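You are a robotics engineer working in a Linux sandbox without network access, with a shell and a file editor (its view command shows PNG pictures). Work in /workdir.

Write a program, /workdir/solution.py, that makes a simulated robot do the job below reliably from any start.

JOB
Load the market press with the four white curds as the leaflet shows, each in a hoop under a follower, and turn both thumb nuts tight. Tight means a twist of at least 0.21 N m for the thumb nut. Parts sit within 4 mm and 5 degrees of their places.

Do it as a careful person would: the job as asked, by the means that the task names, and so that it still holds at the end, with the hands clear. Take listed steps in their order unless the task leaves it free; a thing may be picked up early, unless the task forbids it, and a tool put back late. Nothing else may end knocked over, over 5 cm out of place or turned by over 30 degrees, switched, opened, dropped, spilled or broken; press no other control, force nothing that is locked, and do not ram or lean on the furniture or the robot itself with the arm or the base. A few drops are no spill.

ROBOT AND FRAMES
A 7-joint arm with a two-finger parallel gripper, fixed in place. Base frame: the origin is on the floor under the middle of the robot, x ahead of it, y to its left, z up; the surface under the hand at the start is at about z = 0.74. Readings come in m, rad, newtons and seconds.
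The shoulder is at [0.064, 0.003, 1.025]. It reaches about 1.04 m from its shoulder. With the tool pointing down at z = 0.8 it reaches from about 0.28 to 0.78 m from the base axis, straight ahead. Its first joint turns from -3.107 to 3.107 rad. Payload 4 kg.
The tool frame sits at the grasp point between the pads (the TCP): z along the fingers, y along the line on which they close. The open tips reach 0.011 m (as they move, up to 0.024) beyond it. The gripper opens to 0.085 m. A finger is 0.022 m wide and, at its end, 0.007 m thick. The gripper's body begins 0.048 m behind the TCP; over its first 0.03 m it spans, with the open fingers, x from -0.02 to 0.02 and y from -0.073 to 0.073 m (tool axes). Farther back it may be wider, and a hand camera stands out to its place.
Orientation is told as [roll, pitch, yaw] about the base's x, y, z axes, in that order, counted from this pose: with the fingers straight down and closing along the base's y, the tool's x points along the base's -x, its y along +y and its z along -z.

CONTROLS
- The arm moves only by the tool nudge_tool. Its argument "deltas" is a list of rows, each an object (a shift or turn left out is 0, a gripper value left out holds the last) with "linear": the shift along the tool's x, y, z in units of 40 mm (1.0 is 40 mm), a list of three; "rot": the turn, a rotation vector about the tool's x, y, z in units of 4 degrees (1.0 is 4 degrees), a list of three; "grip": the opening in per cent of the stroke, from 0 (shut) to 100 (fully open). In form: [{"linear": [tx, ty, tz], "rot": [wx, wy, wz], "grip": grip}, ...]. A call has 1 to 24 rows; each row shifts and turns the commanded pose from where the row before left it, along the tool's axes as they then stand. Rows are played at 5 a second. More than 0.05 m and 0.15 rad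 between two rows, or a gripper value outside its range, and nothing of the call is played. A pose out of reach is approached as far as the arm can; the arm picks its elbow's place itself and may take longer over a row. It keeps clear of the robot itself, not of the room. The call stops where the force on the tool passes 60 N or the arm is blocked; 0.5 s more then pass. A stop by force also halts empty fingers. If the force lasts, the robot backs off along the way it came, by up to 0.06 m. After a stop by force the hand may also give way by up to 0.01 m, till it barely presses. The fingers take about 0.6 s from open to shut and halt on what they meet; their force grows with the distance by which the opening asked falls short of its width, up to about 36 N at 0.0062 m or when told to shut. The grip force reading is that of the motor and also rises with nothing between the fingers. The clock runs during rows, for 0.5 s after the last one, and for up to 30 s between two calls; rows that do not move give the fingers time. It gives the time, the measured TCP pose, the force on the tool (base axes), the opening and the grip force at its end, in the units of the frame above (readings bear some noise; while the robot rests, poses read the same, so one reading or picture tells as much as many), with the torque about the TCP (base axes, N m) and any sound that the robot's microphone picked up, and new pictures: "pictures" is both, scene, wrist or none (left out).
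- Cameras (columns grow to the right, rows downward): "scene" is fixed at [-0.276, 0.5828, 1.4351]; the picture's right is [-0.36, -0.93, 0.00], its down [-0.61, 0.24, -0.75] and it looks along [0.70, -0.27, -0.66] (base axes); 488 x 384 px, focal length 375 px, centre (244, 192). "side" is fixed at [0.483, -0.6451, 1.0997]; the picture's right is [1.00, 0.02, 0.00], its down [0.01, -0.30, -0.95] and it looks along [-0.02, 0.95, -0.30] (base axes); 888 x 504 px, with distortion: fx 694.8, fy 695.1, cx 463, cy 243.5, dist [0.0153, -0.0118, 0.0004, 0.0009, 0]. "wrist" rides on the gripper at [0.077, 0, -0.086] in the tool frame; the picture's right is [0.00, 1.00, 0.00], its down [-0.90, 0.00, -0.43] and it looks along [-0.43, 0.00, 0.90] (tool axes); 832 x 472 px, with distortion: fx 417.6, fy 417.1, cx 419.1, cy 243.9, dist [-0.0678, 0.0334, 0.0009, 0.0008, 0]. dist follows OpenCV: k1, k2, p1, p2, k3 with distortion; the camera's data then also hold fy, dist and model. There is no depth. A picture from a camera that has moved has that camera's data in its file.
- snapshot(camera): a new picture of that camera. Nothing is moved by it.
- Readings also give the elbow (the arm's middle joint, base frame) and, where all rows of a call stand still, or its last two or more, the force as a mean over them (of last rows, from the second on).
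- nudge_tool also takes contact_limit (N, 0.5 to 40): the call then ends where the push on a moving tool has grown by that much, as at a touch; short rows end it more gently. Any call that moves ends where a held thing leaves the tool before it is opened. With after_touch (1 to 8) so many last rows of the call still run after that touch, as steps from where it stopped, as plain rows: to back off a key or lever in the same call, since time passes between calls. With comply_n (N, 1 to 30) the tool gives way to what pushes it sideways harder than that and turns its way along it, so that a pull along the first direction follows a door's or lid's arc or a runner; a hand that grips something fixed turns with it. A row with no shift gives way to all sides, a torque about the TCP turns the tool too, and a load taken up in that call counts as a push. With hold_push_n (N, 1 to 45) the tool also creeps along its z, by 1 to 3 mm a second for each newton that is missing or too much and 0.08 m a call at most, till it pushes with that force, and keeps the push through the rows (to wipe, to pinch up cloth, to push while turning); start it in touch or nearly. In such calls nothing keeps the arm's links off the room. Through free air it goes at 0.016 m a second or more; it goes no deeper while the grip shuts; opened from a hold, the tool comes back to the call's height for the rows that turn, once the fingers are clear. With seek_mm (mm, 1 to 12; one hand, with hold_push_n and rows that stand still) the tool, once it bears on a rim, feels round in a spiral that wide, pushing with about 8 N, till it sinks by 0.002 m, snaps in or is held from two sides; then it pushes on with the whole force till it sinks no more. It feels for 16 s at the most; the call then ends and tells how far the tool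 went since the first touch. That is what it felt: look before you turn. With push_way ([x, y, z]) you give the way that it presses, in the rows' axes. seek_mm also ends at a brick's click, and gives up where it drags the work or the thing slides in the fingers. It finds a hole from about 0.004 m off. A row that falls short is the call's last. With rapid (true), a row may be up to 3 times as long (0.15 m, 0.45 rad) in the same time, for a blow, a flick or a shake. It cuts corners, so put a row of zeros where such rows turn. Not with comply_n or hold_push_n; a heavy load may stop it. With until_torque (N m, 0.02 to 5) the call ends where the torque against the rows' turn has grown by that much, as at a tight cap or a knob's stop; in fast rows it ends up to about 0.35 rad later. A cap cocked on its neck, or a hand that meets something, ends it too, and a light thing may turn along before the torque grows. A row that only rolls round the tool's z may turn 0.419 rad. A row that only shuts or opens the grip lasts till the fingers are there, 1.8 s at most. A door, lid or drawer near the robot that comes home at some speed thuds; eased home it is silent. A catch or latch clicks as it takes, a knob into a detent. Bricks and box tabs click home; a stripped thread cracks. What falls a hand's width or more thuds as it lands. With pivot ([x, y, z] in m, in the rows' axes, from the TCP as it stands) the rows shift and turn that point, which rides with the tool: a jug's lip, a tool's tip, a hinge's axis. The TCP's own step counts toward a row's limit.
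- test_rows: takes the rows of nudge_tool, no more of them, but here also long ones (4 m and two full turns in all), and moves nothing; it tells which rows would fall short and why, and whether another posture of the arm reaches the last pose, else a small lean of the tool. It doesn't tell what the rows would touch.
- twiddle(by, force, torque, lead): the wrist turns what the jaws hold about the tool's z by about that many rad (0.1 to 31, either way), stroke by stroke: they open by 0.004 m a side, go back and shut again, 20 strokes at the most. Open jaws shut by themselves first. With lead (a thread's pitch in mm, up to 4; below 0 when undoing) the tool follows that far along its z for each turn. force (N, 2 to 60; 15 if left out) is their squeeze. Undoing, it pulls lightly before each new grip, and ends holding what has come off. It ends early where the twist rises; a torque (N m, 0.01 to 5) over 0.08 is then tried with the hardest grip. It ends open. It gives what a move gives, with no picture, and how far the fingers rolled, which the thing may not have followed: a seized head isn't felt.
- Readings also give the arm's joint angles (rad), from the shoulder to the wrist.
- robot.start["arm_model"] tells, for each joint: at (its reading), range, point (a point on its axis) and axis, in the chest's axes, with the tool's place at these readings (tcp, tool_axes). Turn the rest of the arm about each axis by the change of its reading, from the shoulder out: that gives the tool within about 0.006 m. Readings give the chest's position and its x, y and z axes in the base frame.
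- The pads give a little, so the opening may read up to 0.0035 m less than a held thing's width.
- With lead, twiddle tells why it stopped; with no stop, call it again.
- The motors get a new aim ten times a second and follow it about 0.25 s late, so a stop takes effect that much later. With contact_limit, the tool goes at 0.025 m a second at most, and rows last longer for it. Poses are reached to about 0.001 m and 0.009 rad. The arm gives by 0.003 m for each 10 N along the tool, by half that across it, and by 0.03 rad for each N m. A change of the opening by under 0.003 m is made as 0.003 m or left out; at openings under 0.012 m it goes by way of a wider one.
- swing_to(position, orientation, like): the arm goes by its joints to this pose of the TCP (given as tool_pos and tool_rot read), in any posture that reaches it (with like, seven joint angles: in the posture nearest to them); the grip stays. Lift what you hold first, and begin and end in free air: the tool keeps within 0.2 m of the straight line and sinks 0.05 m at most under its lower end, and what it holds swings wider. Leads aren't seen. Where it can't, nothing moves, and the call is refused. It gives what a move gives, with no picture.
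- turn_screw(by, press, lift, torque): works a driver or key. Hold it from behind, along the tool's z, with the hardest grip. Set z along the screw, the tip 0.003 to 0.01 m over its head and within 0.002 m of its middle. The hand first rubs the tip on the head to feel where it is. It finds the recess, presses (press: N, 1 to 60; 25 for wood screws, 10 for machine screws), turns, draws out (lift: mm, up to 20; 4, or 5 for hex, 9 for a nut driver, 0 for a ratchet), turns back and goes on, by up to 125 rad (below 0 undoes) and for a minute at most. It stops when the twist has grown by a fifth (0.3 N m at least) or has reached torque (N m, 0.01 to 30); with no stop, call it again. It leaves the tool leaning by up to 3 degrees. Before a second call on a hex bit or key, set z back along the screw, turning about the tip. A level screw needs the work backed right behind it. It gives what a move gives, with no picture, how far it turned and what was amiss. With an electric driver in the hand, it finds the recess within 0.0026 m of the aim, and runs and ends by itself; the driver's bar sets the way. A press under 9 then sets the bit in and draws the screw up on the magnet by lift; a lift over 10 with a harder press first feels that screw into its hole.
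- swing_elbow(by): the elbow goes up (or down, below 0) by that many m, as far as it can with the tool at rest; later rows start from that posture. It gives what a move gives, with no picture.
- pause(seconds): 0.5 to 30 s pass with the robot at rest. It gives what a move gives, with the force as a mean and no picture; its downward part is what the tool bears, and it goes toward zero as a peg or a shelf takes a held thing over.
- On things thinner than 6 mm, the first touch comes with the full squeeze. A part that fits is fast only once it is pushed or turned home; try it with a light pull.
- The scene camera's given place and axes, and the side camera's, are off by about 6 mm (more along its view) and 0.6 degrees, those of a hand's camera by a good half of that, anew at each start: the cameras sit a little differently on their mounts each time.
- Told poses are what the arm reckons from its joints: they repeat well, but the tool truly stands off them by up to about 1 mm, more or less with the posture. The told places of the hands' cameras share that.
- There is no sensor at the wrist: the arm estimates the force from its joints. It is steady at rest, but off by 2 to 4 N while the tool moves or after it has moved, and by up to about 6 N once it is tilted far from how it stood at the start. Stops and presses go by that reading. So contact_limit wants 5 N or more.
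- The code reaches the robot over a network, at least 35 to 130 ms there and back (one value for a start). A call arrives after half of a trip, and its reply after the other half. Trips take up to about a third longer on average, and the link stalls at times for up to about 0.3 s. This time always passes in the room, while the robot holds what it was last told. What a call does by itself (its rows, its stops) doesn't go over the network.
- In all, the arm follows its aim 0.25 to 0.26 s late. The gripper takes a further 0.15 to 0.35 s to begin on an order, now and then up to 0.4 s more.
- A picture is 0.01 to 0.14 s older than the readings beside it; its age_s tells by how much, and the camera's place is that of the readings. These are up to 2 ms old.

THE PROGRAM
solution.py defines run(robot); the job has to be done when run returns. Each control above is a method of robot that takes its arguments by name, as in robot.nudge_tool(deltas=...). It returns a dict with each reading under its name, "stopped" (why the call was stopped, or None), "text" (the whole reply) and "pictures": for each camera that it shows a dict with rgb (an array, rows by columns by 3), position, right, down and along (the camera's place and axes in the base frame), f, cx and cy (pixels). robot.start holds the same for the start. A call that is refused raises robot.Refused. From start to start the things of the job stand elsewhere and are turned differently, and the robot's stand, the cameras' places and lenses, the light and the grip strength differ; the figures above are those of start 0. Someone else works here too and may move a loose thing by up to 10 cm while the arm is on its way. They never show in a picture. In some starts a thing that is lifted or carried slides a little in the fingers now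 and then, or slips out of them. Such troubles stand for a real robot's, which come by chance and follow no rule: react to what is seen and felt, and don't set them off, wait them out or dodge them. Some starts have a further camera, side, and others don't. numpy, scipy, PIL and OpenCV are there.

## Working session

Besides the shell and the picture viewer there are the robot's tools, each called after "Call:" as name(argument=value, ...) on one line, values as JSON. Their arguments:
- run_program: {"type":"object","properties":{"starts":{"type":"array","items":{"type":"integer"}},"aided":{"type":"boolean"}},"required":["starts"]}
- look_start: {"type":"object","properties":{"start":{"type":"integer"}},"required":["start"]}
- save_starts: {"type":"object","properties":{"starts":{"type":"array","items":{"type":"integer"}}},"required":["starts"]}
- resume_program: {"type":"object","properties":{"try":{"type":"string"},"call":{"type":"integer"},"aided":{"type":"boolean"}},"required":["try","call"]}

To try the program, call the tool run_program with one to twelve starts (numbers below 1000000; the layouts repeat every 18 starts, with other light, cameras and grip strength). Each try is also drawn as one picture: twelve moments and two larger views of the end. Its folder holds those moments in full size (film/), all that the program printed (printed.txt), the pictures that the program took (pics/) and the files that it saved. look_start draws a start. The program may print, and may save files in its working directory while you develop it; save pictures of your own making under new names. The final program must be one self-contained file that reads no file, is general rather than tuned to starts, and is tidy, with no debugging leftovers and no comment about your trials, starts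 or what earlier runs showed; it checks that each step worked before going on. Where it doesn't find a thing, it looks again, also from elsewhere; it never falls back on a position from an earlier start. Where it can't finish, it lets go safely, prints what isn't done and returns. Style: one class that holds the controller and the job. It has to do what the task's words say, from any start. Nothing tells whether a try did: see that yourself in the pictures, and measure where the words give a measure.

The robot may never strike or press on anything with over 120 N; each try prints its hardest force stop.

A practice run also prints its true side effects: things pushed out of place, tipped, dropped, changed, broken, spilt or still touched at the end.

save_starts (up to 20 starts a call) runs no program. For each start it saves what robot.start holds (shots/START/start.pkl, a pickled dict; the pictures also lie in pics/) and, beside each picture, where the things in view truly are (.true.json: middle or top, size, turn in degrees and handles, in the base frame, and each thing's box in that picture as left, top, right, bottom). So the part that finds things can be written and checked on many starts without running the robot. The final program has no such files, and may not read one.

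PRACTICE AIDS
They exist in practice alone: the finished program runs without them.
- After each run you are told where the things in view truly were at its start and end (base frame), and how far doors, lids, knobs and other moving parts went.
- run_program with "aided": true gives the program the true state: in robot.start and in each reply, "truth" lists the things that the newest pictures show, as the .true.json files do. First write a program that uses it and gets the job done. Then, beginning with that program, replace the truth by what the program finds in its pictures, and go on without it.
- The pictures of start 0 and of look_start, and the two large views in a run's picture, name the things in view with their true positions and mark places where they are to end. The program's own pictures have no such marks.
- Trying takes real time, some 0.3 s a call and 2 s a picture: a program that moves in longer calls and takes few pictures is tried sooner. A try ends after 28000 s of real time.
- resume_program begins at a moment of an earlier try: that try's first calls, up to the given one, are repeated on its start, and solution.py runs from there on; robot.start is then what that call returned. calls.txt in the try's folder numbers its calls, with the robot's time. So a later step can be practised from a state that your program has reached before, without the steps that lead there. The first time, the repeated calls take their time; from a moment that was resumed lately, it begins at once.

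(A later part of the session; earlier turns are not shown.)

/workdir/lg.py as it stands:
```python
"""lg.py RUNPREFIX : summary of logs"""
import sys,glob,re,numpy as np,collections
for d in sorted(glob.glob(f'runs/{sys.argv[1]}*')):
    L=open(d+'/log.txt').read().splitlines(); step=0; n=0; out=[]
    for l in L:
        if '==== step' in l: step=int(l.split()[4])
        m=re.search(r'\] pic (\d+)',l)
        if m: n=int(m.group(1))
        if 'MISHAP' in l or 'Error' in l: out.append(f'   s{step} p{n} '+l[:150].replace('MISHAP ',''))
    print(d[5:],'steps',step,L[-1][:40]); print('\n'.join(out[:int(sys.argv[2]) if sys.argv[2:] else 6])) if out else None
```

Call:
run_program(starts=[3,4,5,7,8,16,18,19,20,21,25,27])

```text
start 3: the program ran to its end; ended at 222 s after 154 calls; force stops 0; side effects: qp drain1 is still touched; picture: runs/018_start3/film.png
truly, at the start (base frame, m): press stand middle [0.461, -0.074, 0.85], turned -61.0 degrees; drain plank middle [0.544, -0.401, 0.76], turned -176.0 degrees; cheese hoop middle [0.519, 0.349, 0.777], turned -147.0 degrees; white curd middle [0.313, -0.277, 0.769], turned -26.0 degrees; wooden follower middle [0.57, 0.127, 0.762], turned 40.0 degrees; cheese hoop middle [0.434, 0.323, 0.777], turned -90.0 degrees; white curd middle [0.297, -0.401, 0.769], turned 143.0 degrees; wooden follower middle [0.255, 0.376, 0.761], turned -169.0 degrees; drain plank middle [0.426, -0.483, 0.76], turned 5.0 degrees; cheese hoop middle [0.572, 0.242, 0.774], turned 78.0 degrees; white curd middle [0.402, -0.306, 0.769], turned 8.0 degrees; wooden follower middle [0.367, 0.139, 0.765], turned 156.0 degrees; cheese hoop middle [0.434, 0.235, 0.777], turned -90.0 degrees; white curd middle [0.573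, -0.304, 0.766], turned -27.0 degrees; wooden follower middle [0.348, 0.235, 0.765], turned -90.0 degrees; pressing bar middle [0.251, 0.174, 0.758], turned 100.0 degrees
truly, at the end (base frame, m): press stand middle [0.461, -0.074, 0.85], turned -61.0 degrees; drain plank middle [0.458, -0.066, 0.97], turned -61.0 degrees; cheese hoop middle [0.519, 0.349, 0.777], turned -147.0 degrees; white curd middle [0.313, -0.277, 0.769], turned -26.0 degrees; wooden follower middle [0.57, 0.127, 0.762], turned 40.0 degrees; cheese hoop middle [0.434, 0.323, 0.777], turned -90.0 degrees; white curd middle [0.297, -0.401, 0.769], turned 143.0 degrees; wooden follower middle [0.255, 0.376, 0.761], turned -169.0 degrees; drain plank middle [0.457, -0.068, 0.99], turned -61.0 degrees; cheese hoop middle [0.572, 0.242, 0.774], turned 78.0 degrees; white curd middle [0.402, -0.306, 0.769], turned 8.0 degrees; wooden follower middle [0.367, 0.139, 0.765], turned 156.0 degrees; cheese hoop middle [0.434, 0.235, 0.777], turned -90.0 degrees; white curd middle [0.573, -0.304, 0.766], turned -27.0 degrees; wooden follower middle [0.348, 0.235, 0.765], turned -90.0 degrees; pressing bar middle [0.251, 0.174, 0.758], turned 100.0 degrees
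Trying again: the plank caught on its way down.
Trying again: the plank slipped in the fingers.
Trying again: the plank slipped out of the fingers.
Trying again: the arm did not get through (out of reach).
Trying again: the arm did not get through (out of reach).
Trying again: the arm did not get through (out of reach).
Trying again: the arm did not get through (out of reach).
Trying again: the arm did not get through (out of reach).
RuntimeError: the plank could not be put in its place

start 4: the program ran to its end; ended at 1 s after 2 calls; force stops 0; side effects: none; picture: runs/018_start4/film.png
truly, at the start (base frame, m): press stand middle [0.419, 0.441, 0.85], turned -117.0 degrees; drain plank middle [0.749, 0.313, 0.76], turned 50.0 degrees; cheese hoop middle [0.25, 0.811, 0.777], turned 171.0 degrees; white curd middle [0.458, 0.169, 0.766], turned 9.0 degrees; wooden follower middle [0.341, 0.641, 0.765], turned -53.0 degrees; cheese hoop middle [0.159, 0.759, 0.777], turned -143.0 degrees; white curd middle [0.502, 0.256, 0.769], turned -157.0 degrees; wooden follower middle [0.273, 0.589, 0.765], turned -53.0 degrees; drain plank middle [0.639, 0.109, 0.76], turned 172.0 degrees; cheese hoop middle [0.288, 0.711, 0.777], turned -53.0 degrees; white curd middle [0.576, 0.325, 0.769], turned -50.0 degrees; wooden follower middle [0.217, 0.512, 0.765], turned 173.0 degrees; cheese hoop middle [0.217, 0.644, 0.777], turned -50.0 degrees; white curd middle [0.629, 0.378, 0.769], turned 103.0 degrees; wooden follower middle [0.151, 0.607, 0.765], turned -53.0 degrees; pressing bar middle [0.094, 0.563, 0.76], turned -53.0 degrees
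truly, at the end (base frame, m): press stand middle [0.419, 0.441, 0.85], turned -117.0 degrees; drain plank middle [0.749, 0.313, 0.76], turned 50.0 degrees; cheese hoop middle [0.25, 0.811, 0.777], turned 171.0 degrees; white curd middle [0.458, 0.169, 0.766], turned 9.0 degrees; wooden follower middle [0.341, 0.641, 0.765], turned -53.0 degrees; cheese hoop middle [0.159, 0.759, 0.777], turned -143.0 degrees; white curd middle [0.502, 0.256, 0.769], turned -157.0 degrees; wooden follower middle [0.273, 0.589, 0.765], turned -53.0 degrees; drain plank middle [0.639, 0.109, 0.76], turned 172.0 degrees; cheese hoop middle [0.288, 0.711, 0.777], turned -53.0 degrees; white curd middle [0.576, 0.325, 0.769], turned -50.0 degrees; wooden follower middle [0.217, 0.512, 0.765], turned 173.0 degrees; cheese hoop middle [0.217, 0.644, 0.777], turned -50.0 degrees; white curd middle [0.629, 0.378, 0.769], turned 103.0 degrees; wooden follower middle [0.151, 0.607, 0.765], turned -53.0 degrees; pressing bar middle [0.094, 0.563, 0.76], turned -53.0 degrees
Refused: it found no way there; nothing moved

start 5: the program ran to its end; ended at 1602 s after 959 calls; force stops 0; side effects: none; picture: runs/018_start5/film.png
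truly, at the start (base frame, m): press stand middle [0.365, 0.404, 0.85], turned -132.0 degrees; drain plank middle [0.621, 0.122, 0.76], turned 49.0 degrees; cheese hoop middle [0.143, 0.712, 0.777], turned 91.0 degrees; white curd middle [0.404, 0.106, 0.766], turned -178.0 degrees; wooden follower middle [0.332, 0.576, 0.765], turned 130.0 degrees; cheese hoop middle [0.048, 0.657, 0.774], turned 179.0 degrees; white curd middle [0.534, 0.131, 0.769], turned -114.0 degrees; wooden follower middle [0.227, 0.509, 0.765], turned -44.0 degrees; drain plank middle [0.705, 0.091, 0.76], turned -128.0 degrees; cheese hoop middle [0.278, 0.659, 0.773], turned 172.0 degrees; white curd middle [0.558, 0.236, 0.769], turned 26.0 degrees; wooden follower middle [0.191, 0.444, 0.765], turned 166.0 degrees; cheese hoop middle [0.164, 0.571, 0.777], turned -44.0 degrees; white curd middle [0.631, 0.292, 0.769], turned 79.0 degrees; wooden follower middle [0.115, 0.492, 0.765], turned -150.0 degrees; pressing bar middle [0.054, 0.457, 0.76], turned -44.0 degrees
truly, at the end (base frame, m): press stand middle [0.368, 0.403, 0.85], turned -132.0 degrees; drain plank middle [0.367, 0.401, 0.847], turned -132.0 degrees; cheese hoop middle [0.395, 0.431, 0.791], turned -80.0 degrees; white curd middle [0.396, 0.435, 0.876], turned 111.0 degrees; wooden follower middle [0.395, 0.433, 0.91], turned 119.0 degrees; cheese hoop middle [0.41, 0.287, 0.767], turned 72.0 degrees; white curd middle [0.445, 0.277, 0.764], turned 83.0 degrees; wooden follower middle [0.337, 0.369, 0.822], turned -106.0 degrees; drain plank middle [0.367, 0.402, 0.759], turned -132.0 degrees; cheese hoop middle [0.396, 0.433, 0.878], turned 153.0 degrees; white curd middle [0.394, 0.431, 0.788], turned 93.0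 degrees; wooden follower middle [0.394, 0.43, 0.822], turned -175.0 degrees; cheese hoop middle [0.338, 0.37, 0.79], turned -119.0 degrees; white curd middle [0.338, 0.37, 0.788], turned 59.0 degrees; wooden follower middle [0.542, 0.287, 0.755], turned -24.0 degrees; pressing bar middle [0.369, 0.404, 0.935], turned -131.0 degrees

start 7: the program ran to its end; ended at 1090 s after 791 calls; force stops 0; side effects: none; picture: runs/018_start7/film.png
truly, at the start (base frame, m): press stand middle [0.376, 0.331, 0.85], turned 4.0 degrees; drain plank middle [0.615, 0.129, 0.76], turned 35.0 degrees; cheese hoop middle [0.159, 0.733, 0.777], turned -146.0 degrees; white curd middle [0.463, 0.032, 0.766], turned 84.0 degrees; wooden follower middle [0.349, 0.576, 0.765], turned 103.0 degrees; cheese hoop middle [-0.032, 0.562, 0.772], turned 54.0 degrees; white curd middle [0.476, 0.152, 0.769], turned -159.0 degrees; wooden follower middle [0.258, 0.521, 0.765], turned 162.0 degrees; drain plank middle [0.675, 0.047, 0.76], turned 45.0 degrees; cheese hoop middle [0.245, 0.645, 0.777], turned -44.0 degrees; white curd middle [0.572, 0.204, 0.769], turned -45.0 degrees; wooden follower middle [0.189, 0.476, 0.765], turned -21.0 degrees; cheese hoop middle [0.186, 0.583, 0.777], turned -44.0 degrees; white curd middle [0.594, 0.288, 0.769], turned -30.0 degrees; wooden follower middle [0.126, 0.521, 0.765], turned -44.0 degrees; pressing bar middle [0.096, 0.455, 0.76], turned 137.0 degrees
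truly, at the end (base frame, m): press stand middle [0.376, 0.331, 0.85], turned 4.0 degrees; drain plank middle [0.377, 0.331, 0.847], turned 4.0 degrees; cheese hoop middle [0.419, 0.335, 0.878], turned 178.0 degrees; white curd middle [0.419, 0.335, 0.876], turned 84.0 degrees; wooden follower middle [0.418, 0.335, 0.822], turned 87.0 degrees; cheese hoop middle [0.336, 0.328, 0.878], turned -62.0 degrees; white curd middle [0.336, 0.329, 0.876], turned -123.0 degrees; wooden follower middle [0.335, 0.329, 0.822], turned 137.0 degrees; drain plank middle [0.377, 0.331, 0.759], turned 5.0 degrees; cheese hoop middle [0.418, 0.335, 0.79], turned 91.0 degrees; white curd middle [0.417, 0.334, 0.788], turned -22.0 degrees; wooden follower middle [0.419, 0.335, 0.91], turned -47.0 degrees; cheese hoop middle [0.336, 0.328, 0.79], turned -69.0 degrees; white curd middle [0.336, 0.328, 0.788], turned -14.0 degrees; wooden follower middle [0.336, 0.329, 0.91], turned -80.0 degrees; pressing bar middle [0.377, 0.331, 0.935], turned 5.0 degrees
Trying again: the thumb nut caught on its way down.
Trying again: the thumb nut caught on its way down.
RuntimeError: the arm did not get through (out of reach)

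start 8: the program ran to its end; ended at 1749 s after 1087 calls; force stops 0; side effects: none; picture: runs/018_start8/film.png
truly, at the start (base frame, m): press stand middle [0.454, 0.308, 0.85], turned 43.0 degrees; drain plank middle [0.684, 0.037, 0.76], turned 45.0 degrees; cheese hoop middle [0.266, 0.647, 0.777], turned 27.0 degrees; white curd middle [0.478, 0.006, 0.764], turned 63.0 degrees; wooden follower middle [0.359, 0.509, 0.765], turned 38.0 degrees; cheese hoop middle [0.152, 0.601, 0.777], turned 93.0 degrees; white curd middle [0.588, 0.078, 0.769], turned -45.0 degrees; wooden follower middle [0.32, 0.402, 0.762], turned -149.0 degrees; drain plank middle [0.812, 0.038, 0.76], turned 47.0 degrees; cheese hoop middle [0.292, 0.56, 0.777], turned -49.0 degrees; white curd middle [0.63, 0.204, 0.765], turned 58.0 degrees; wooden follower middle [0.219, 0.381, 0.765], turned -49.0 degrees; cheese hoop middle [0.227, 0.504, 0.777], turned -49.0 degrees; white curd middle [0.704, 0.247, 0.765], turned -105.0 degrees; wooden follower middle [0.15, 0.445, 0.765], turned 42.0 degrees; pressing bar middle [0.107, 0.401, 0.76], turned -49.0 degrees
truly, at the end (base frame, m): press stand middle [0.457, 0.311, 0.85], turned 42.0 degrees; drain plank middle [0.459, 0.31, 0.759], turned 42.0 degrees; cheese hoop middle [0.487, 0.339, 0.878], turned -28.0 degrees; white curd middle [0.425, 0.281, 0.788], turned 25.0 degrees; wooden follower middle [0.423, 0.279, 0.822], turned -19.0 degrees; cheese hoop middle [0.424, 0.282, 0.878], turned -52.0 degrees; white curd middle [0.492, 0.339, 0.788], turned -54.0 degrees; wooden follower middle [0.423, 0.282, 0.91], turned 120.0 degrees; drain plank middle [0.456, 0.31, 0.847], turned 42.0 degrees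; cheese hoop middle [0.491, 0.338, 0.79], turned 152.0 degrees; white curd middle [0.425, 0.283, 0.876], turned 150.0 degrees; wooden follower middle [0.491, 0.338, 0.822], turned -117.0 degrees; cheese hoop middle [0.425, 0.28, 0.792], turned -124.0 degrees; white curd middle [0.487, 0.339, 0.876], turned -111.0 degrees; wooden follower middle [0.488, 0.339, 0.91], turned 6.0 degrees; pressing bar middle [0.458, 0.312, 0.935], turned -138.0 degrees
Trying again: the fingers did not shut on the plank.
Trying again: the curd could not be made out.

start 16: the program ran to its end; ended at 1418 s after 868 calls; force stops 0; side effects: none; picture: runs/018_start16/film.png
truly, at the start (base frame, m): press stand middle [0.367, -0.066, 0.85], turned 113.0 degrees; drain plank middle [0.392, -0.412, 0.76], turned 175.0 degrees; cheese hoop middle [0.546, 0.382, 0.772], turned 151.0 degrees; white curd middle [0.223, -0.279, 0.763], turned -96.0 degrees; wooden follower middle [0.547, 0.12, 0.765], turned 123.0 degrees; cheese hoop middle [0.424, 0.325, 0.777], turned -87.0 degrees; white curd middle [0.359, -0.271, 0.769], turned 152.0 degrees; wooden follower middle [0.434, 0.147, 0.765], turned -90.0 degrees; drain plank middle [0.41, -0.494, 0.76], turned 0.0 degrees; cheese hoop middle [0.547, 0.243, 0.777], turned -120.0 degrees; white curd middle [0.449, -0.31, 0.769], turned -90.0 degrees; wooden follower middle [0.348, 0.147, 0.765], turned -90.0 degrees; cheese hoop middle [0.434, 0.235, 0.777], turned -90.0 degrees; white curd middle [0.572, -0.282, 0.766], turned 128.0 degrees; wooden follower middle [0.348, 0.235, 0.765], turned -90.0 degrees; pressing bar middle [0.276, 0.235, 0.76], turned -90.0 degrees
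truly, at the end (base frame, m): press stand middle [0.367, -0.067, 0.85], turned 113.0 degrees; drain plank middle [0.367, -0.069, 0.759], turned 113.0 degrees; cheese hoop middle [0.35, -0.026, 0.878], turned 47.0 degrees; white curd middle [0.349, -0.025, 0.876], turned 19.0 degrees; wooden follower middle [0.383, -0.107, 0.822], turned 97.0 degrees; cheese hoop middle [0.383, -0.107, 0.79], turned -54.0 degrees; white curd middle [0.35, -0.031, 0.788], turned 171.0 degrees; wooden follower middle [0.349, -0.03, 0.822], turned -137.0 degrees; drain plank middle [0.366, -0.066, 0.847], turned -68.0 degrees; cheese hoop middle [0.382, -0.105, 0.879], turned -178.0 degrees; white curd middle [0.382, -0.106, 0.788], turned -71.0 degrees; wooden follower middle [0.381, -0.104, 0.911], turned -140.0 degrees; cheese hoop middle [0.35, -0.03, 0.79], turned -146.0 degrees; white curd middle [0.382, -0.107, 0.877], turned -88.0 degrees; wooden follower middle [0.349, -0.026, 0.91], turned -135.0 degrees; pressing bar middle [0.366, -0.066, 0.936], turned 113.0 degrees
Trying again: the plank slipped in the fingers.
Trying again: the plank slipped out of the fingers.
Trying again: the follower is not between the fingers.
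RuntimeError: the arm did not get through (out of reach)

start 18: the program ran to its end; ended at 648 s after 449 calls; force stops 0; side effects: none; picture: runs/018_start18/film.png
truly, at the start (base frame, m): press stand middle [0.432, 0.246, 0.85], turned 142.0 degrees; drain plank middle [0.684, 0.037, 0.76], turned 45.0 degrees; cheese hoop middle [0.245, 0.637, 0.777], turned -50.0 degrees; white curd middle [0.546, -0.007, 0.769], turned -132.0 degrees; wooden follower middle [0.37, 0.47, 0.765], turned 17.0 degrees; cheese hoop middle [0.169, 0.567, 0.777], turned -47.0 degrees; white curd middle [0.52, 0.055, 0.769], turned 143.0 degrees; wooden follower middle [0.289, 0.439, 0.765], turned -47.0 degrees; drain plank middle [0.745, -0.024, 0.76], turned 45.0 degrees; cheese hoop middle [0.347, 0.583, 0.774], turned 95.0 degrees; white curd middle [0.628, 0.097, 0.769], turned -101.0 degrees; wooden follower middle [0.242, 0.369, 0.765], turned -133.0 degrees; cheese hoop middle [0.214, 0.501, 0.777], turned -121.0 degrees; white curd middle [0.645, 0.217, 0.765], turned -20.0 degrees; wooden follower middle [0.166, 0.444, 0.765], turned -47.0 degrees; pressing bar middle [0.113, 0.395, 0.76], turned -47.0 degrees
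truly, at the end (base frame, m): press stand middle [0.432, 0.246, 0.85], turned 142.0 degrees; drain plank middle [0.684, 0.037, 0.76], turned 45.0 degrees; cheese hoop middle [0.245, 0.637, 0.777], turned -50.0 degrees; white curd middle [0.547, -0.007, 0.769], turned -130.0 degrees; wooden follower middle [0.37, 0.47, 0.765], turned 17.0 degrees; cheese hoop middle [0.169, 0.567, 0.777], turned -47.0 degrees; white curd middle [0.521, 0.055, 0.769], turned 139.0 degrees; wooden follower middle [0.289, 0.439, 0.765], turned -47.0 degrees; drain plank middle [0.745, -0.024, 0.76], turned 45.0 degrees; cheese hoop middle [0.347, 0.583, 0.774], turned 95.0 degrees; white curd middle [0.628, 0.097, 0.769], turned -101.0 degrees; wooden follower middle [0.242, 0.369, 0.765], turned -133.0 degrees; cheese hoop middle [0.214, 0.501, 0.777], turned -121.0 degrees; white curd middle [0.641, 0.221, 0.764], turned -22.0 degrees; wooden follower middle [0.166, 0.444, 0.765], turned -47.0 degrees; pressing bar middle [0.113, 0.395, 0.76], turned -47.0 degrees

start 19: the program ran to its end; ended at 1361 s after 1036 calls; force stops 0; side effects: none; picture: runs/018_start19/film.png
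truly, at the start (base frame, m): press stand middle [0.43, 0.305, 0.85], turned -130.0 degrees; drain plank middle [0.67, 0.041, 0.76], turned 37.0 degrees; cheese hoop middle [0.22, 0.674, 0.773], turned -82.0 degrees; white curd middle [0.617, -0.082, 0.769], turned 36.0 degrees; wooden follower middle [0.396, 0.539, 0.765], turned 89.0 degrees; cheese hoop middle [0.191, 0.549, 0.777], turned -38.0 degrees; white curd middle [0.58, 0.095, 0.769], turned -53.0 degrees; wooden follower middle [0.329, 0.44, 0.765], turned -38.0 degrees; drain plank middle [0.789, 0.026, 0.76], turned -138.0 degrees; cheese hoop middle [0.335, 0.589, 0.777], turned -132.0 degrees; white curd middle [0.642, 0.142, 0.769], turned -53.0 degrees; wooden follower middle [0.281, 0.356, 0.765], turned 65.0 degrees; cheese hoop middle [0.088, 0.513, 0.773], turned -144.0 degrees; white curd middle [0.508, 0.073, 0.769], turned 146.0 degrees; wooden follower middle [0.206, 0.427, 0.765], turned -38.0 degrees; pressing bar middle [0.161, 0.371, 0.76], turned -38.0 degrees
truly, at the end (base frame, m): press stand middle [0.43, 0.305, 0.85], turned -130.0 degrees; drain plank middle [0.67, 0.041, 0.76], turned 37.0 degrees; cheese hoop middle [0.22, 0.674, 0.773], turned -82.0 degrees; white curd middle [0.647, -0.074, 0.769], turned 43.0 degrees; wooden follower middle [0.396, 0.539, 0.765], turned 89.0 degrees; cheese hoop middle [0.191, 0.549, 0.777], turned -38.0 degrees; white curd middle [0.582, 0.095, 0.769], turned -51.0 degrees; wooden follower middle [0.329, 0.44, 0.765], turned -38.0 degrees; drain plank middle [0.789, 0.026, 0.76], turned -138.0 degrees; cheese hoop middle [0.335, 0.589, 0.777], turned -132.0 degrees; white curd middle [0.65, 0.143, 0.769], turned -46.0 degrees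; wooden follower middle [0.281, 0.356, 0.765], turned 65.0 degrees; cheese hoop middle [0.088, 0.513, 0.773], turned -144.0 degrees; white curd middle [0.509, 0.074, 0.769], turned 137.0 degrees; wooden follower middle [0.206, 0.427, 0.765], turned -38.0 degrees; pressing bar middle [0.161, 0.371, 0.76], turned -38.0 degrees

start 20: the program ran to its end; ended at 1700 s after 1279 calls; force stops 0; side effects: none; picture: runs/018_start20/film.png
truly, at the start (base frame, m): press stand middle [0.493, -0.011, 0.85], turned -26.0 degrees; drain plank middle [0.443, -0.339, 0.76], turned 1.0 degrees; cheese hoop middle [0.581, 0.386, 0.777], turned 117.0 degrees; white curd middle [0.324, -0.245, 0.769], turned -89.0 degrees; wooden follower middle [0.607, 0.165, 0.762], turned -83.0 degrees; cheese hoop middle [0.488, 0.354, 0.777], turned -96.0 degrees; white curd middle [0.402, -0.243, 0.769], turned -89.0 degrees; wooden follower middle [0.525, 0.167, 0.765], turned -79.0 degrees; drain plank middle [0.446, -0.426, 0.76], turned 1.0 degrees; cheese hoop middle [0.565, 0.258, 0.777], turned -96.0 degrees; white curd middle [0.474, -0.265, 0.769], turned -49.0 degrees; wooden follower middle [0.386, 0.187, 0.765], turned -96.0 degrees; cheese hoop middle [0.48, 0.267, 0.777], turned -96.0 degrees; white curd middle [0.587, -0.22, 0.769], turned -33.0 degrees; wooden follower middle [0.378, 0.262, 0.765], turned 100.0 degrees; pressing bar middle [0.322, 0.282, 0.76], turned -96.0 degrees
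truly, at the end (base frame, m): press stand middle [0.493, -0.011, 0.85], turned -26.0 degrees; drain plank middle [0.444, -0.339, 0.76], turned 1.0 degrees; cheese hoop middle [0.581, 0.386, 0.777], turned 117.0 degrees; white curd middle [0.325, -0.245, 0.769], turned -95.0 degrees; wooden follower middle [0.607, 0.165, 0.762], turned -83.0 degrees; cheese hoop middle [0.488, 0.354, 0.777], turned -96.0 degrees; white curd middle [0.403, -0.244, 0.769], turned -87.0 degrees; wooden follower middle [0.525, 0.167, 0.765], turned -79.0 degrees; drain plank middle [0.446, -0.426, 0.76], turned 1.0 degrees; cheese hoop middle [0.565, 0.258, 0.777], turned -96.0 degrees; white curd middle [0.475, -0.266, 0.769], turned -47.0 degrees; wooden follower middle [0.386, 0.187, 0.765], turned -96.0 degrees; cheese hoop middle [0.48, 0.267, 0.777], turned -96.0 degrees; white curd middle [0.631, -0.22, 0.763], turned -87.0 degrees; wooden follower middle [0.378, 0.262, 0.765], turned 100.0 degrees; pressing bar middle [0.322, 0.282, 0.76], turned -96.0 degrees

start 21: the program ran to its end; ended at 709 s after 498 calls; force stops 0; side effects: qp curd3 broken; picture: runs/018_start21/film.png
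truly, at the start (base frame, m): press stand middle [0.461, -0.074, 0.85], turned -61.0 degrees; drain plank middle [0.544, -0.401, 0.76], turned -176.0 degrees; cheese hoop middle [0.519, 0.349, 0.777], turned -147.0 degrees; white curd middle [0.313, -0.277, 0.769], turned -26.0 degrees; wooden follower middle [0.57, 0.127, 0.762], turned 40.0 degrees; cheese hoop middle [0.434, 0.323, 0.777], turned -90.0 degrees; white curd middle [0.297, -0.401, 0.769], turned 143.0 degrees; wooden follower middle [0.255, 0.376, 0.761], turned -169.0 degrees; drain plank middle [0.426, -0.483, 0.76], turned 5.0 degrees; cheese hoop middle [0.572, 0.242, 0.774], turned 78.0 degrees; white curd middle [0.402, -0.306, 0.769], turned 8.0 degrees; wooden follower middle [0.367, 0.139, 0.765], turned 156.0 degrees; cheese hoop middle [0.434, 0.235, 0.777], turned -90.0 degrees; white curd middle [0.573, -0.304, 0.766], turned -27.0 degrees; wooden follower middle [0.348, 0.235, 0.765], turned -90.0 degrees; pressing bar middle [0.251, 0.174, 0.758], turned 100.0 degrees
truly, at the end (base frame, m): press stand middle [0.461, -0.074, 0.85], turned -61.0 degrees; drain plank middle [0.544, -0.401, 0.76], turned -175.0 degrees; cheese hoop middle [0.519, 0.349, 0.777], turned -147.0 degrees; white curd middle [0.312, -0.277, 0.769], turned -20.0 degrees; wooden follower middle [0.57, 0.127, 0.762], turned 40.0 degrees; cheese hoop middle [0.434, 0.323, 0.777], turned -90.0 degrees; white curd middle [0.297, -0.402, 0.769], turned 143.0 degrees; wooden follower middle [0.255, 0.376, 0.761], turned -169.0 degrees; drain plank middle [0.425, -0.483, 0.76], turned 5.0 degrees; cheese hoop middle [0.572, 0.242, 0.774], turned 78.0 degrees; white curd middle [0.404, -0.308, 0.769], turned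 16.0 degrees; wooden follower middle [0.367, 0.139, 0.765], turned 156.0 degrees; cheese hoop middle [0.434, 0.235, 0.777], turned -90.0 degrees; white curd middle [0.575, -0.305, 0.765], turned -31.0 degrees; wooden follower middle [0.348, 0.235, 0.765], turned -90.0 degrees; pressing bar middle [0.251, 0.174, 0.758], turned 100.0 degrees

start 25: the program ran to its end; ended at 1188 s after 881 calls; force stops 0; side effects: none; picture: runs/018_start25/film.png
truly, at the start (base frame, m): press stand middle [0.376, 0.331, 0.85], turned 4.0 degrees; drain plank middle [0.615, 0.129, 0.76], turned 35.0 degrees; cheese hoop middle [0.159, 0.733, 0.777], turned -146.0 degrees; white curd middle [0.463, 0.032, 0.766], turned 84.0 degrees; wooden follower middle [0.349, 0.576, 0.765], turned 103.0 degrees; cheese hoop middle [-0.032, 0.562, 0.772], turned 54.0 degrees; white curd middle [0.476, 0.152, 0.769], turned -159.0 degrees; wooden follower middle [0.258, 0.521, 0.765], turned 162.0 degrees; drain plank middle [0.675, 0.047, 0.76], turned 45.0 degrees; cheese hoop middle [0.245, 0.645, 0.777], turned -44.0 degrees; white curd middle [0.572, 0.204, 0.769], turned -45.0 degrees; wooden follower middle [0.189, 0.476, 0.765], turned -21.0 degrees; cheese hoop middle [0.186, 0.583, 0.777], turned -44.0 degrees; white curd middle [0.594, 0.288, 0.769], turned -30.0 degrees; wooden follower middle [0.126, 0.521, 0.765], turned -44.0 degrees; pressing bar middle [0.096, 0.455, 0.76], turned 137.0 degrees
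truly, at the end (base frame, m): press stand middle [0.376, 0.331, 0.85], turned 4.0 degrees; drain plank middle [0.615, 0.13, 0.76], turned 35.0 degrees; cheese hoop middle [0.159, 0.733, 0.777], turned -146.0 degrees; white curd middle [0.461, 0.029, 0.765], turned 81.0 degrees; wooden follower middle [0.349, 0.576, 0.765], turned 103.0 degrees; cheese hoop middle [-0.032, 0.562, 0.772], turned 54.0 degrees; white curd middle [0.479, 0.152, 0.769], turned -169.0 degrees; wooden follower middle [0.258, 0.521, 0.765], turned 162.0 degrees; drain plank middle [0.675, 0.047, 0.76], turned 45.0 degrees; cheese hoop middle [0.245, 0.645, 0.777], turned -44.0 degrees; white curd middle [0.633, 0.225, 0.769], turned -47.0 degrees; wooden follower middle [0.189, 0.476, 0.765], turned -21.0 degrees; cheese hoop middle [0.186, 0.583, 0.777], turned -44.0 degrees; white curd middle [0.596, 0.288, 0.769], turned -27.0 degrees; wooden follower middle [0.126, 0.521, 0.765], turned -44.0 degrees; pressing bar middle [0.096, 0.455, 0.76], turned 137.0 degrees

start 27: the program ran to its end; ended at 1052 s after 837 calls; force stops 0; side effects: none; picture: runs/018_start27/film.png
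truly, at the start (base frame, m): press stand middle [0.536, -0.034, 0.85], turned 85.0 degrees; drain plank middle [0.452, -0.361, 0.76], turned 5.0 degrees; cheese hoop middle [0.598, 0.425, 0.777], turned 163.0 degrees; white curd middle [0.309, -0.274, 0.769], turned -118.0 degrees; wooden follower middle [0.583, 0.168, 0.765], turned 105.0 degrees; cheese hoop middle [0.499, 0.384, 0.777], turned -89.0 degrees; white curd middle [0.405, -0.267, 0.769], turned -85.0 degrees; wooden follower middle [0.501, 0.208, 0.765], turned -89.0 degrees; drain plank middle [0.533, -0.481, 0.759], turned -10.0 degrees; cheese hoop middle [0.586, 0.297, 0.777], turned -89.0 degrees; white curd middle [0.489, -0.234, 0.769], turned 108.0 degrees; wooden follower middle [0.415, 0.207, 0.765], turned -89.0 degrees; cheese hoop middle [0.5, 0.296, 0.777], turned -89.0 degrees; white curd middle [0.591, -0.241, 0.769], turned -94.0 degrees; wooden follower middle [0.414, 0.295, 0.765], turned -89.0 degrees; pressing bar middle [0.322, 0.228, 0.759], turned 102.0 degrees
truly, at the end (base frame, m): press stand middle [0.536, -0.034, 0.85], turned 85.0 degrees; drain plank middle [0.452, -0.361, 0.76], turned 5.0 degrees; cheese hoop middle [0.598, 0.425, 0.777], turned 163.0 degrees; white curd middle [0.309, -0.273, 0.769], turned -118.0 degrees; wooden follower middle [0.583, 0.168, 0.765], turned 105.0 degrees; cheese hoop middle [0.499, 0.384, 0.777], turned -89.0 degrees; white curd middle [0.406, -0.27, 0.769], turned -84.0 degrees; wooden follower middle [0.501, 0.208, 0.765], turned -89.0 degrees; drain plank middle [0.533, -0.483, 0.758], turned -11.0 degrees; cheese hoop middle [0.586, 0.297, 0.777], turned -89.0 degrees; white curd middle [0.489, -0.235, 0.769], turned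 110.0 degrees; wooden follower middle [0.415, 0.207, 0.765], turned -89.0 degrees; cheese hoop middle [0.5, 0.296, 0.777], turned -89.0 degrees; white curd middle [0.633, -0.24, 0.763], turned -87.0 degrees; wooden follower middle [0.414, 0.295, 0.765], turned -89.0 degrees; pressing bar middle [0.322, 0.228, 0.759], turned 102.0 degrees
```

```bash
cd /workdir; pkill -f "mon.txt"; awk 'NR%6==2' /tmp/mon.txt | awk '{print $3}' | tr '\n' ' '; sed -n 27,30p /tmp/mon.txt; tail -qn1 runs/018*/log.txt | tr '\n' ' '; cat > t_cr.py <<'E'
import glob,re,sys,numpy as np
R={}
for d in sorted(glob.glob(f'runs/{sys.argv[1]}*')):
    for l in open(d+'/log.txt'):
        if 'RESULT' in l:
            w=l.split(); name,tilt=w[3],w[4]; T=[x for x in w[5:] if x[0]!='[']; W=[x for x in w[5:] if x[0]=='[']
            v=np.array([[float(a) for a in x.split('>')[0].split('/')] for x in T])
            odd=[f'{i}:{x}' for i,x in enumerate(T) if '>' in x and abs(float(x.split('>')[1])-v[i,0])>0.9 or v[i,1]>4 or v[i,1]<0.6 or abs(v[i,0]-np.median(v[:,0]))>1.2]
            R.setdefault(name,[]).append(f'  {d[-2:]} {tilt} n{len(T)} {W[-1]} gap {np.median(v[:,0])} F {np.median(v[:,1])} odd{len(odd)} '+' '.join(odd[:3]))
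for k in sorted(R): print(k); print('\n'.join(R[k]))
E
python3 t_cr.py 018
```

```text
345 548 2887 3682 3721 3483 3492 3448 3516 2876 2896 2874 2879 2819 2578 2585 2238 1960 1624 1615 1615 1616 1286 960 952 953 954 948 949 950 955 947 662 644 644 645 645 644 640 341 447 USER       PID %CPU %MEM    VSZ   RSS TTY      STAT START   TIME COMMAND
[868 1418s] end real 2524 [449 648s] end real 820 [1036 1361s] end real 1980 [1279 1700s] end real 2358 [498 709s] end real 857 [881 1188s] end real 1637 [837 1052s] end real 1459 [154 222s] end real 350 [1 1s] end real 1 [959 1602s] end real 3555 [791 1090s] end real 1752 [1087 1749s] end real 4518 A
  18 t0 n48 [96] gap 40.3 F 2.1 odd6 3:42.0/1.3/1.6 20:41.7/2.1/1.7 32:42.0/1.2/1.6
  19 t0 n80 [98] gap 41.5 F 2.3 odd7 0:41.2/10.8/1.6>42.5 12:41.2/6.3/1.6>43.7 43:41.2/6.1/1.6>42.5
  20 t0 n80 [96] gap 41.5 F 1.7 odd47 6:43.1/6.2/2.7>41.8 7:40.0/5.9/1.4>39.1 10:40.9/8.1/1.6>39.1
  21 t22 n8 [94] gap 41.45 F 1.85 odd2 5:41.3/0.1/2.3 7:41.9/0.4/1.6
  25 t2 n16 [96] gap 41.0 F 1.85 odd1 14:37.8/20.8/1.6>42.1
  27 t0 n80 [100] gap 41.6 F 2.1 odd0 
B1
  18 t19 n16 [96] gap 43.7 F 0.9 odd8 1:40.3/2.7/2.2 3:42.0/2.2/1.8 5:42.0/2.1/1.8
  19 t0 n56 [92] gap 42.15 F 1.5 odd22 0:43.7/1.2/2.5>43.1 2:44.0/0.9/2.4 4:44.3/0.1/2.3>38.1
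  20 t0 n80 [98] gap 41.8 F 1.2 odd8 34:43.1/0.1/2.2>43.7 42:43.1/0.1/2.3>43.7 48:43.1/0.1/2.3>43.7
  21 t0 n8 [94] gap 42.4 F 0.55 odd5 1:40.3/2.2/1.8 2:43.5/0.4/2.6 4:42.9/0.1/2.4
  25 t0 n80 [98] gap 42.1 F 0.9 odd21 4:43.7/0.7/2.3 5:44.5/0.2/2.4>43.3 7:44.5/0.2/2.6>43.3
  27 t0 n8 [96] gap 42.2 F 0.75 odd3 0:44.3/0.6/2.5>43.3 1:43.7/0.0/2.5 2:42.0/0.5/1.8
B2
  18 t0 n16 [94] gap 42.0 F 1.0 odd4 8:43.7/0.1/1.6>52.4 9:42.0/0.0/1.3 10:42.3/0.4/1.4
  19 t0 n80 [100] gap 42.8 F 1.8 odd0 
  20 t0 n80 [100] gap 42.5 F 1.3 odd0 
  21 t0 n40 [94] gap 41.9 F 1.6 odd2 37:42.4/0.0/1.7>42.9 38:41.6/0.3/1.3
  25 t0 n40 [96] gap 42.5 F 1.4 odd2 34:44.1/0.1/1.6>43.3 37:42.1/0.5/1.3
  27 t0 n80 [92] gap 42.4 F 1.2 odd13 40:42.4/0.1/0.9 68:42.4/0.3/1.0 69:41.2/0.0/1.2
B3
  18 t0 n24 [96] gap 41.7 F 1.5 odd8 1:40.3/2.1/2.2>40.9 3:40.3/2.9/2.0 7:43.7/1.4/3.0>42.0
  19 t0 n24 [96] gap 41.8 F 1.45 odd0 
  20 t0 n80 [98] gap 41.8 F 1.1 odd8 1:40.3/2.6/2.2 5:43.7/1.6/3.0>52.1 16:40.3/1.8/2.4
  21 t0 n48 [96] gap 41.9 F 1.6 odd8 3:43.5/1.9/2.7>41.9 4:43.5/1.2/3.1>52.0 14:43.5/0.6/2.4>41.9
  25 t0 n80 [98] gap 41.7 F 1.6 odd2 13:43.3/8.5/2.5>42.5 48:42.5/0.5/1.7
  27 t0 n16 [94] gap 42.0 F 1.15 odd2 8:42.4/0.0/2.5 10:41.6/0.0/2.1
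```

```bash
cd /workdir
cat > lv.py <<'E'
"""lv.py RUN firstpic lastpic [exclude-regex] [width]: compact log view"""
import sys,re
a,b=int(sys.argv[2]),int(sys.argv[3]); ex=sys.argv[4] if sys.argv[4:] and sys.argv[4] else '^$'; W=int(sys.argv[5]) if sys.argv[5:] else 150; n=-1; out=''
for l in open(f'runs/{sys.argv[1]}/log.txt'):
    t=re.sub(r'^\[\d+ \d+s\] ','',l.rstrip())
    if t.startswith('pic '):
        n=int(t[4:])
        if a<=n<=b: out+=' p%d'%n
    elif a<=n<=b and not re.search(ex,t) and not t.startswith('  '):
        t=re.sub(r'; the commanded pose[^\[]*',' ',t); t=re.sub(r'\s+',' ',t).replace('[ ','[').replace(' ]',']').replace('the force on the tool changed by as much as was asked','touch'); out+='\n'+t[:W]
print(out)
E
grep -B3 "RESULT A" runs/018_start21/log.txt | head -0; grep "grasp\|close" runs/018_start21/log.txt | cut -c1-160; python3 lg.py 018 4 | head -30; python3 lv.py 018_start3 7 40 '^seen|^grip|^close|^between'
```

```text
[34 77s] grasp curd 0.0 0.05 0.07 [-1.038  0.465  0.79  -0.    -0.     0.   ] [0.    0.    0.021] [0. 0. 0.]
[38 85s] close [-0.4 -0.   0.2] [-0.  0.  0.] 0.98 0.9
[73 137s] grasp curd 0.0 0.0422 0.07 [-0.831  0.374  0.79  -0.057 -0.     0.   ] [0.    0.    0.021] [0. 0. 0.]
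[77 144s] close [-0.4  0.3  0. ] [ 0. -0. -0.] 0.97 0.87
[296 407s] grasp curd 0.0 0.05 0.07 [-0.728  0.458  0.79   0.014  0.     0.   ] [0.    0.    0.021] [0. 0. 0.]
[300 415s] close [-0.4 -0.   0.1] [-0.  0.  0.] 0.99 0.92
[465 661s] grasp curd 0.34 0.0177 0.07 [-0.527  0.601  0.785  0.539 -0.139  0.181] [0.002 0.    0.021] [0.   0.14 0.  ]
[469 669s] close [-0.  -0.2  0.9] [-0.1  0.7 -0. ] 0.91 0.98
018_start16 steps 17 [868 1418s] end real 2524
   s0 p12 [46 99s] the plank slipped in the fingers
   s0 p13 [48 100s] the plank slipped out of the fingers
   s6 p96 [332 498s] the follower is not between the fingers
   s17 p250     raise RuntimeError(f"the arm did not get through ({self.reply['stopped'] or 'out of reach'})")
018_start18 steps 0 [449 648s] end real 820
018_start19 steps 0 [1036 1361s] end real 1980
018_start20 steps 0 [1279 1700s] end real 2358
018_start21 steps 0 [498 709s] end real 857
018_start25 steps 0 [881 1188s] end real 1637
018_start27 steps 0 [837 1052s] end real 1459
018_start3 steps 0 [154 222s] end real 350
   s0 p18 [65 113s] the plank caught on its way down
   s0 p19 [69 116s] the plank slipped in the fingers
   s0 p20 [71 117s] the plank slipped out of the fingers
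   s0 p35 [122 192s] the arm did not get through (out of reach)
018_start4 steps 0 [1 1s] end real 1
018_start5 steps 17 [959 1602s] end real 3555
018_start7 steps 17 [791 1090s] end real 1752
   s15 p201 [687 910s] the thumb nut caught on its way down
   s15 p207 [706 928s] the thumb nut caught on its way down
   s17 p231     raise RuntimeError(f"the arm did not get through ({self.reply['stopped'] or 'out of reach'})")
   s17 p231 RuntimeError: the arm did not get through (out of reach)
018_start8 steps 17 [1087 1749s] end real 4518
   s7 p101 [351 508s] the fingers did not shut on the plank
   s11 p155 [537 742s] the curd could not be made out
 p7
stand [1.9 -1.2 -0.1] [0. -0. -0.1] 0.42
==== step 0 real 111 p8 p9
grasp plank 0.73 0.0063 0.08 [-0.666 0.645 0.773 -2.398 -0. 0.] [0.023 0. 0.016] [0. 0. 0.] p10 p11 p12
shut [-0.5 0.1 0.8] [-0.1 -0.2 0.] 0.95 p13
in hand [-0. -0. 0.] [0.1 0. 0.] 0.98 [22.52 0.08 16.373] 0.0559 42.8
release 0.13 0.017 0.0007 [-0.12 0.389 0.773 -0.928 -0.003 -0.002] p14 p15
in hand [-0. 0.1 3.2] [-0.3 -2.8 -0.] 0.95 [22.48 0.173 19.553] 0.0559 42.6
stand [-0.3 -0.1 -0.1] [-0. 0. -0.3] 0.44
error [83.3 95. -54.4] [-2.1 -1.7 -0.8] p16
in hand [-0. -0. 0.] [0.1 -0.1 -0.] 0.92 [22.464 0.129 19.602] 0.0559 42.9
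stand [-0. -0. -0.1] [-0. 0. -0.] 0.44
error [-0.7 0.6 -12.8] [-0.5 0.2 -0.1] p17
in hand [-0. -0. 0.] [0.1 -0. 0.] 0.91 [22.459 0.109 19.634] 0.0559 43.1
stand [-0. -0. -0.1] [-0. 0. -0.] 0.44
error [0.4 0.1 0.3] [0.1 -0.2 0.3]
halt stopped in row 4: touch [-0.2 -0.5 110.6] [-0.1 0.2 -0.3] [0.0, 0.3, 1.9] 0.0559
lowered False [-0.2 -0.5 210.] [-0.1 0.2 -0.3] [0.0, 0.3, 1.9] p18
in hand [0. -0. 0.1] [0. -0.4 -0.] 0.92 [22.464 0.103 19.755] 0.0559 43.3
above 209.5
MISHAP the plank caught on its way down p19
in hand [-0. 0. 0.] [-0. -0. -0.] 0.92 [22.458 0.108 19.767] 0.0559 42.9
release 0.59 0.0093 0.0007 [-0.119 0.388 0.775 -0.936 -0.049 -0.037]
halt stopped in row 1: the held thing left the tool [-123.4 -26.1 -22.2] [0.3 0.1 -0.2] [-0.4, 0.2, 0.3] 0.0444
MISHAP the plank slipped in the fingers p20
in hand [0.9 -0.1 13.3] [0.1 -32.6 -0.3] 0.24 [23.389 -0.001 33.053] 0.0444 0.0
MISHAP the plank slipped out of the fingers p21 p22
placed [-0.2 0.4 0.1] [-2.1 -1.3 -0.6] 0.09 p23 p24 p25 p26 p27 p28
grasp plank 0.21 0.05 0.08 [-0.955 0.593 0.772 1.035 -0. -0.] [0.023 0. 0.016] [0. 0. 0.] p29 p30 p31
shut [-0.4 0.2 0.5] [-0.1 -0.6 0.2] 1.0 p32
in hand [-0. 0. 0.1] [-0.1 -0.1 -0.] 0.97 [22.594 0.188 16.154] 0.0559 43.3
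release 0.2 0.0159 0.0007 [-0.12 0.388 0.772 -0.931 -0.008 -0.01] p33 p34
in hand [0. 0. -0.1] [-0.1 0.1 0.] 0.96 [22.605 0.234 16.024] 0.0559 42.6
stand [-0.5 -0.2 0.1] [-0. -0. -0.9] 0.33
error [84.7 92.9 -56.7] [0.3 -0.1 -0.5] p35
in hand [-0. -0. 0.1] [0.1 -0.2 0.] 0.92 [22.574 0.209 16.134] 0.0559 42.8
stand [0. 0. 0.1] [-0. -0. 0.] 0.33
error [0.1 -0.2 -12.7] [-0.1 0. -0.4]
halt None [0.1 -0.3 11.3] [0.2 -0.2 -0.1] [-4.7, 0.4, 20.1] 0.0559
MISHAP the arm did not get through (out of reach) p36
in hand [-0. 0. 0.1] [-0. -0.4 -0.] 0.93 [22.573 0.216 16.273] 0.0559 42.6
halt None [-0.4 -0.4 -11.1] [-0. 0.3 0.] [0.6, 2.1, -1.5] 0.0559
MISHAP the arm did not get through (out of reach) p37
in hand [-0. -0. 0.] [0. -0. 0.] 0.93 [22.567 0.194 16.309] 0.0559 42.6
release 0.26 0.015 0.0007 [-0.12 0.388 0.772 -0.946 -0.013 -0.015] p38 p39
in hand [0. 0. -0.2] [-0.1 0.2 -0.] 0.94 [22.607 0.225 16.156] 0.0559 42.8
stand [-0.2 -0.1 0.1] [0. -0. 0.] 0.31
error [85.6 92.6 -57.5] [0.2 0.2 0.2] p40
in hand [-0. -0. 0.1] [0. -0.2 0.] 0.91 [22.568 0.211 16.269] 0.0559 42.8
stand [0. 0. 0.1] [-0. -0. 0.] 0.31
error [0.9 0.1 -12.3] [-0.1 -0.1 -0.2]
halt None [-0.3 0.1 11.4] [0.1 -0. 0.2] [-4.6, 1.4, 21.1] 0.0559
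MISHAP the arm did not get through (out of reach)
```

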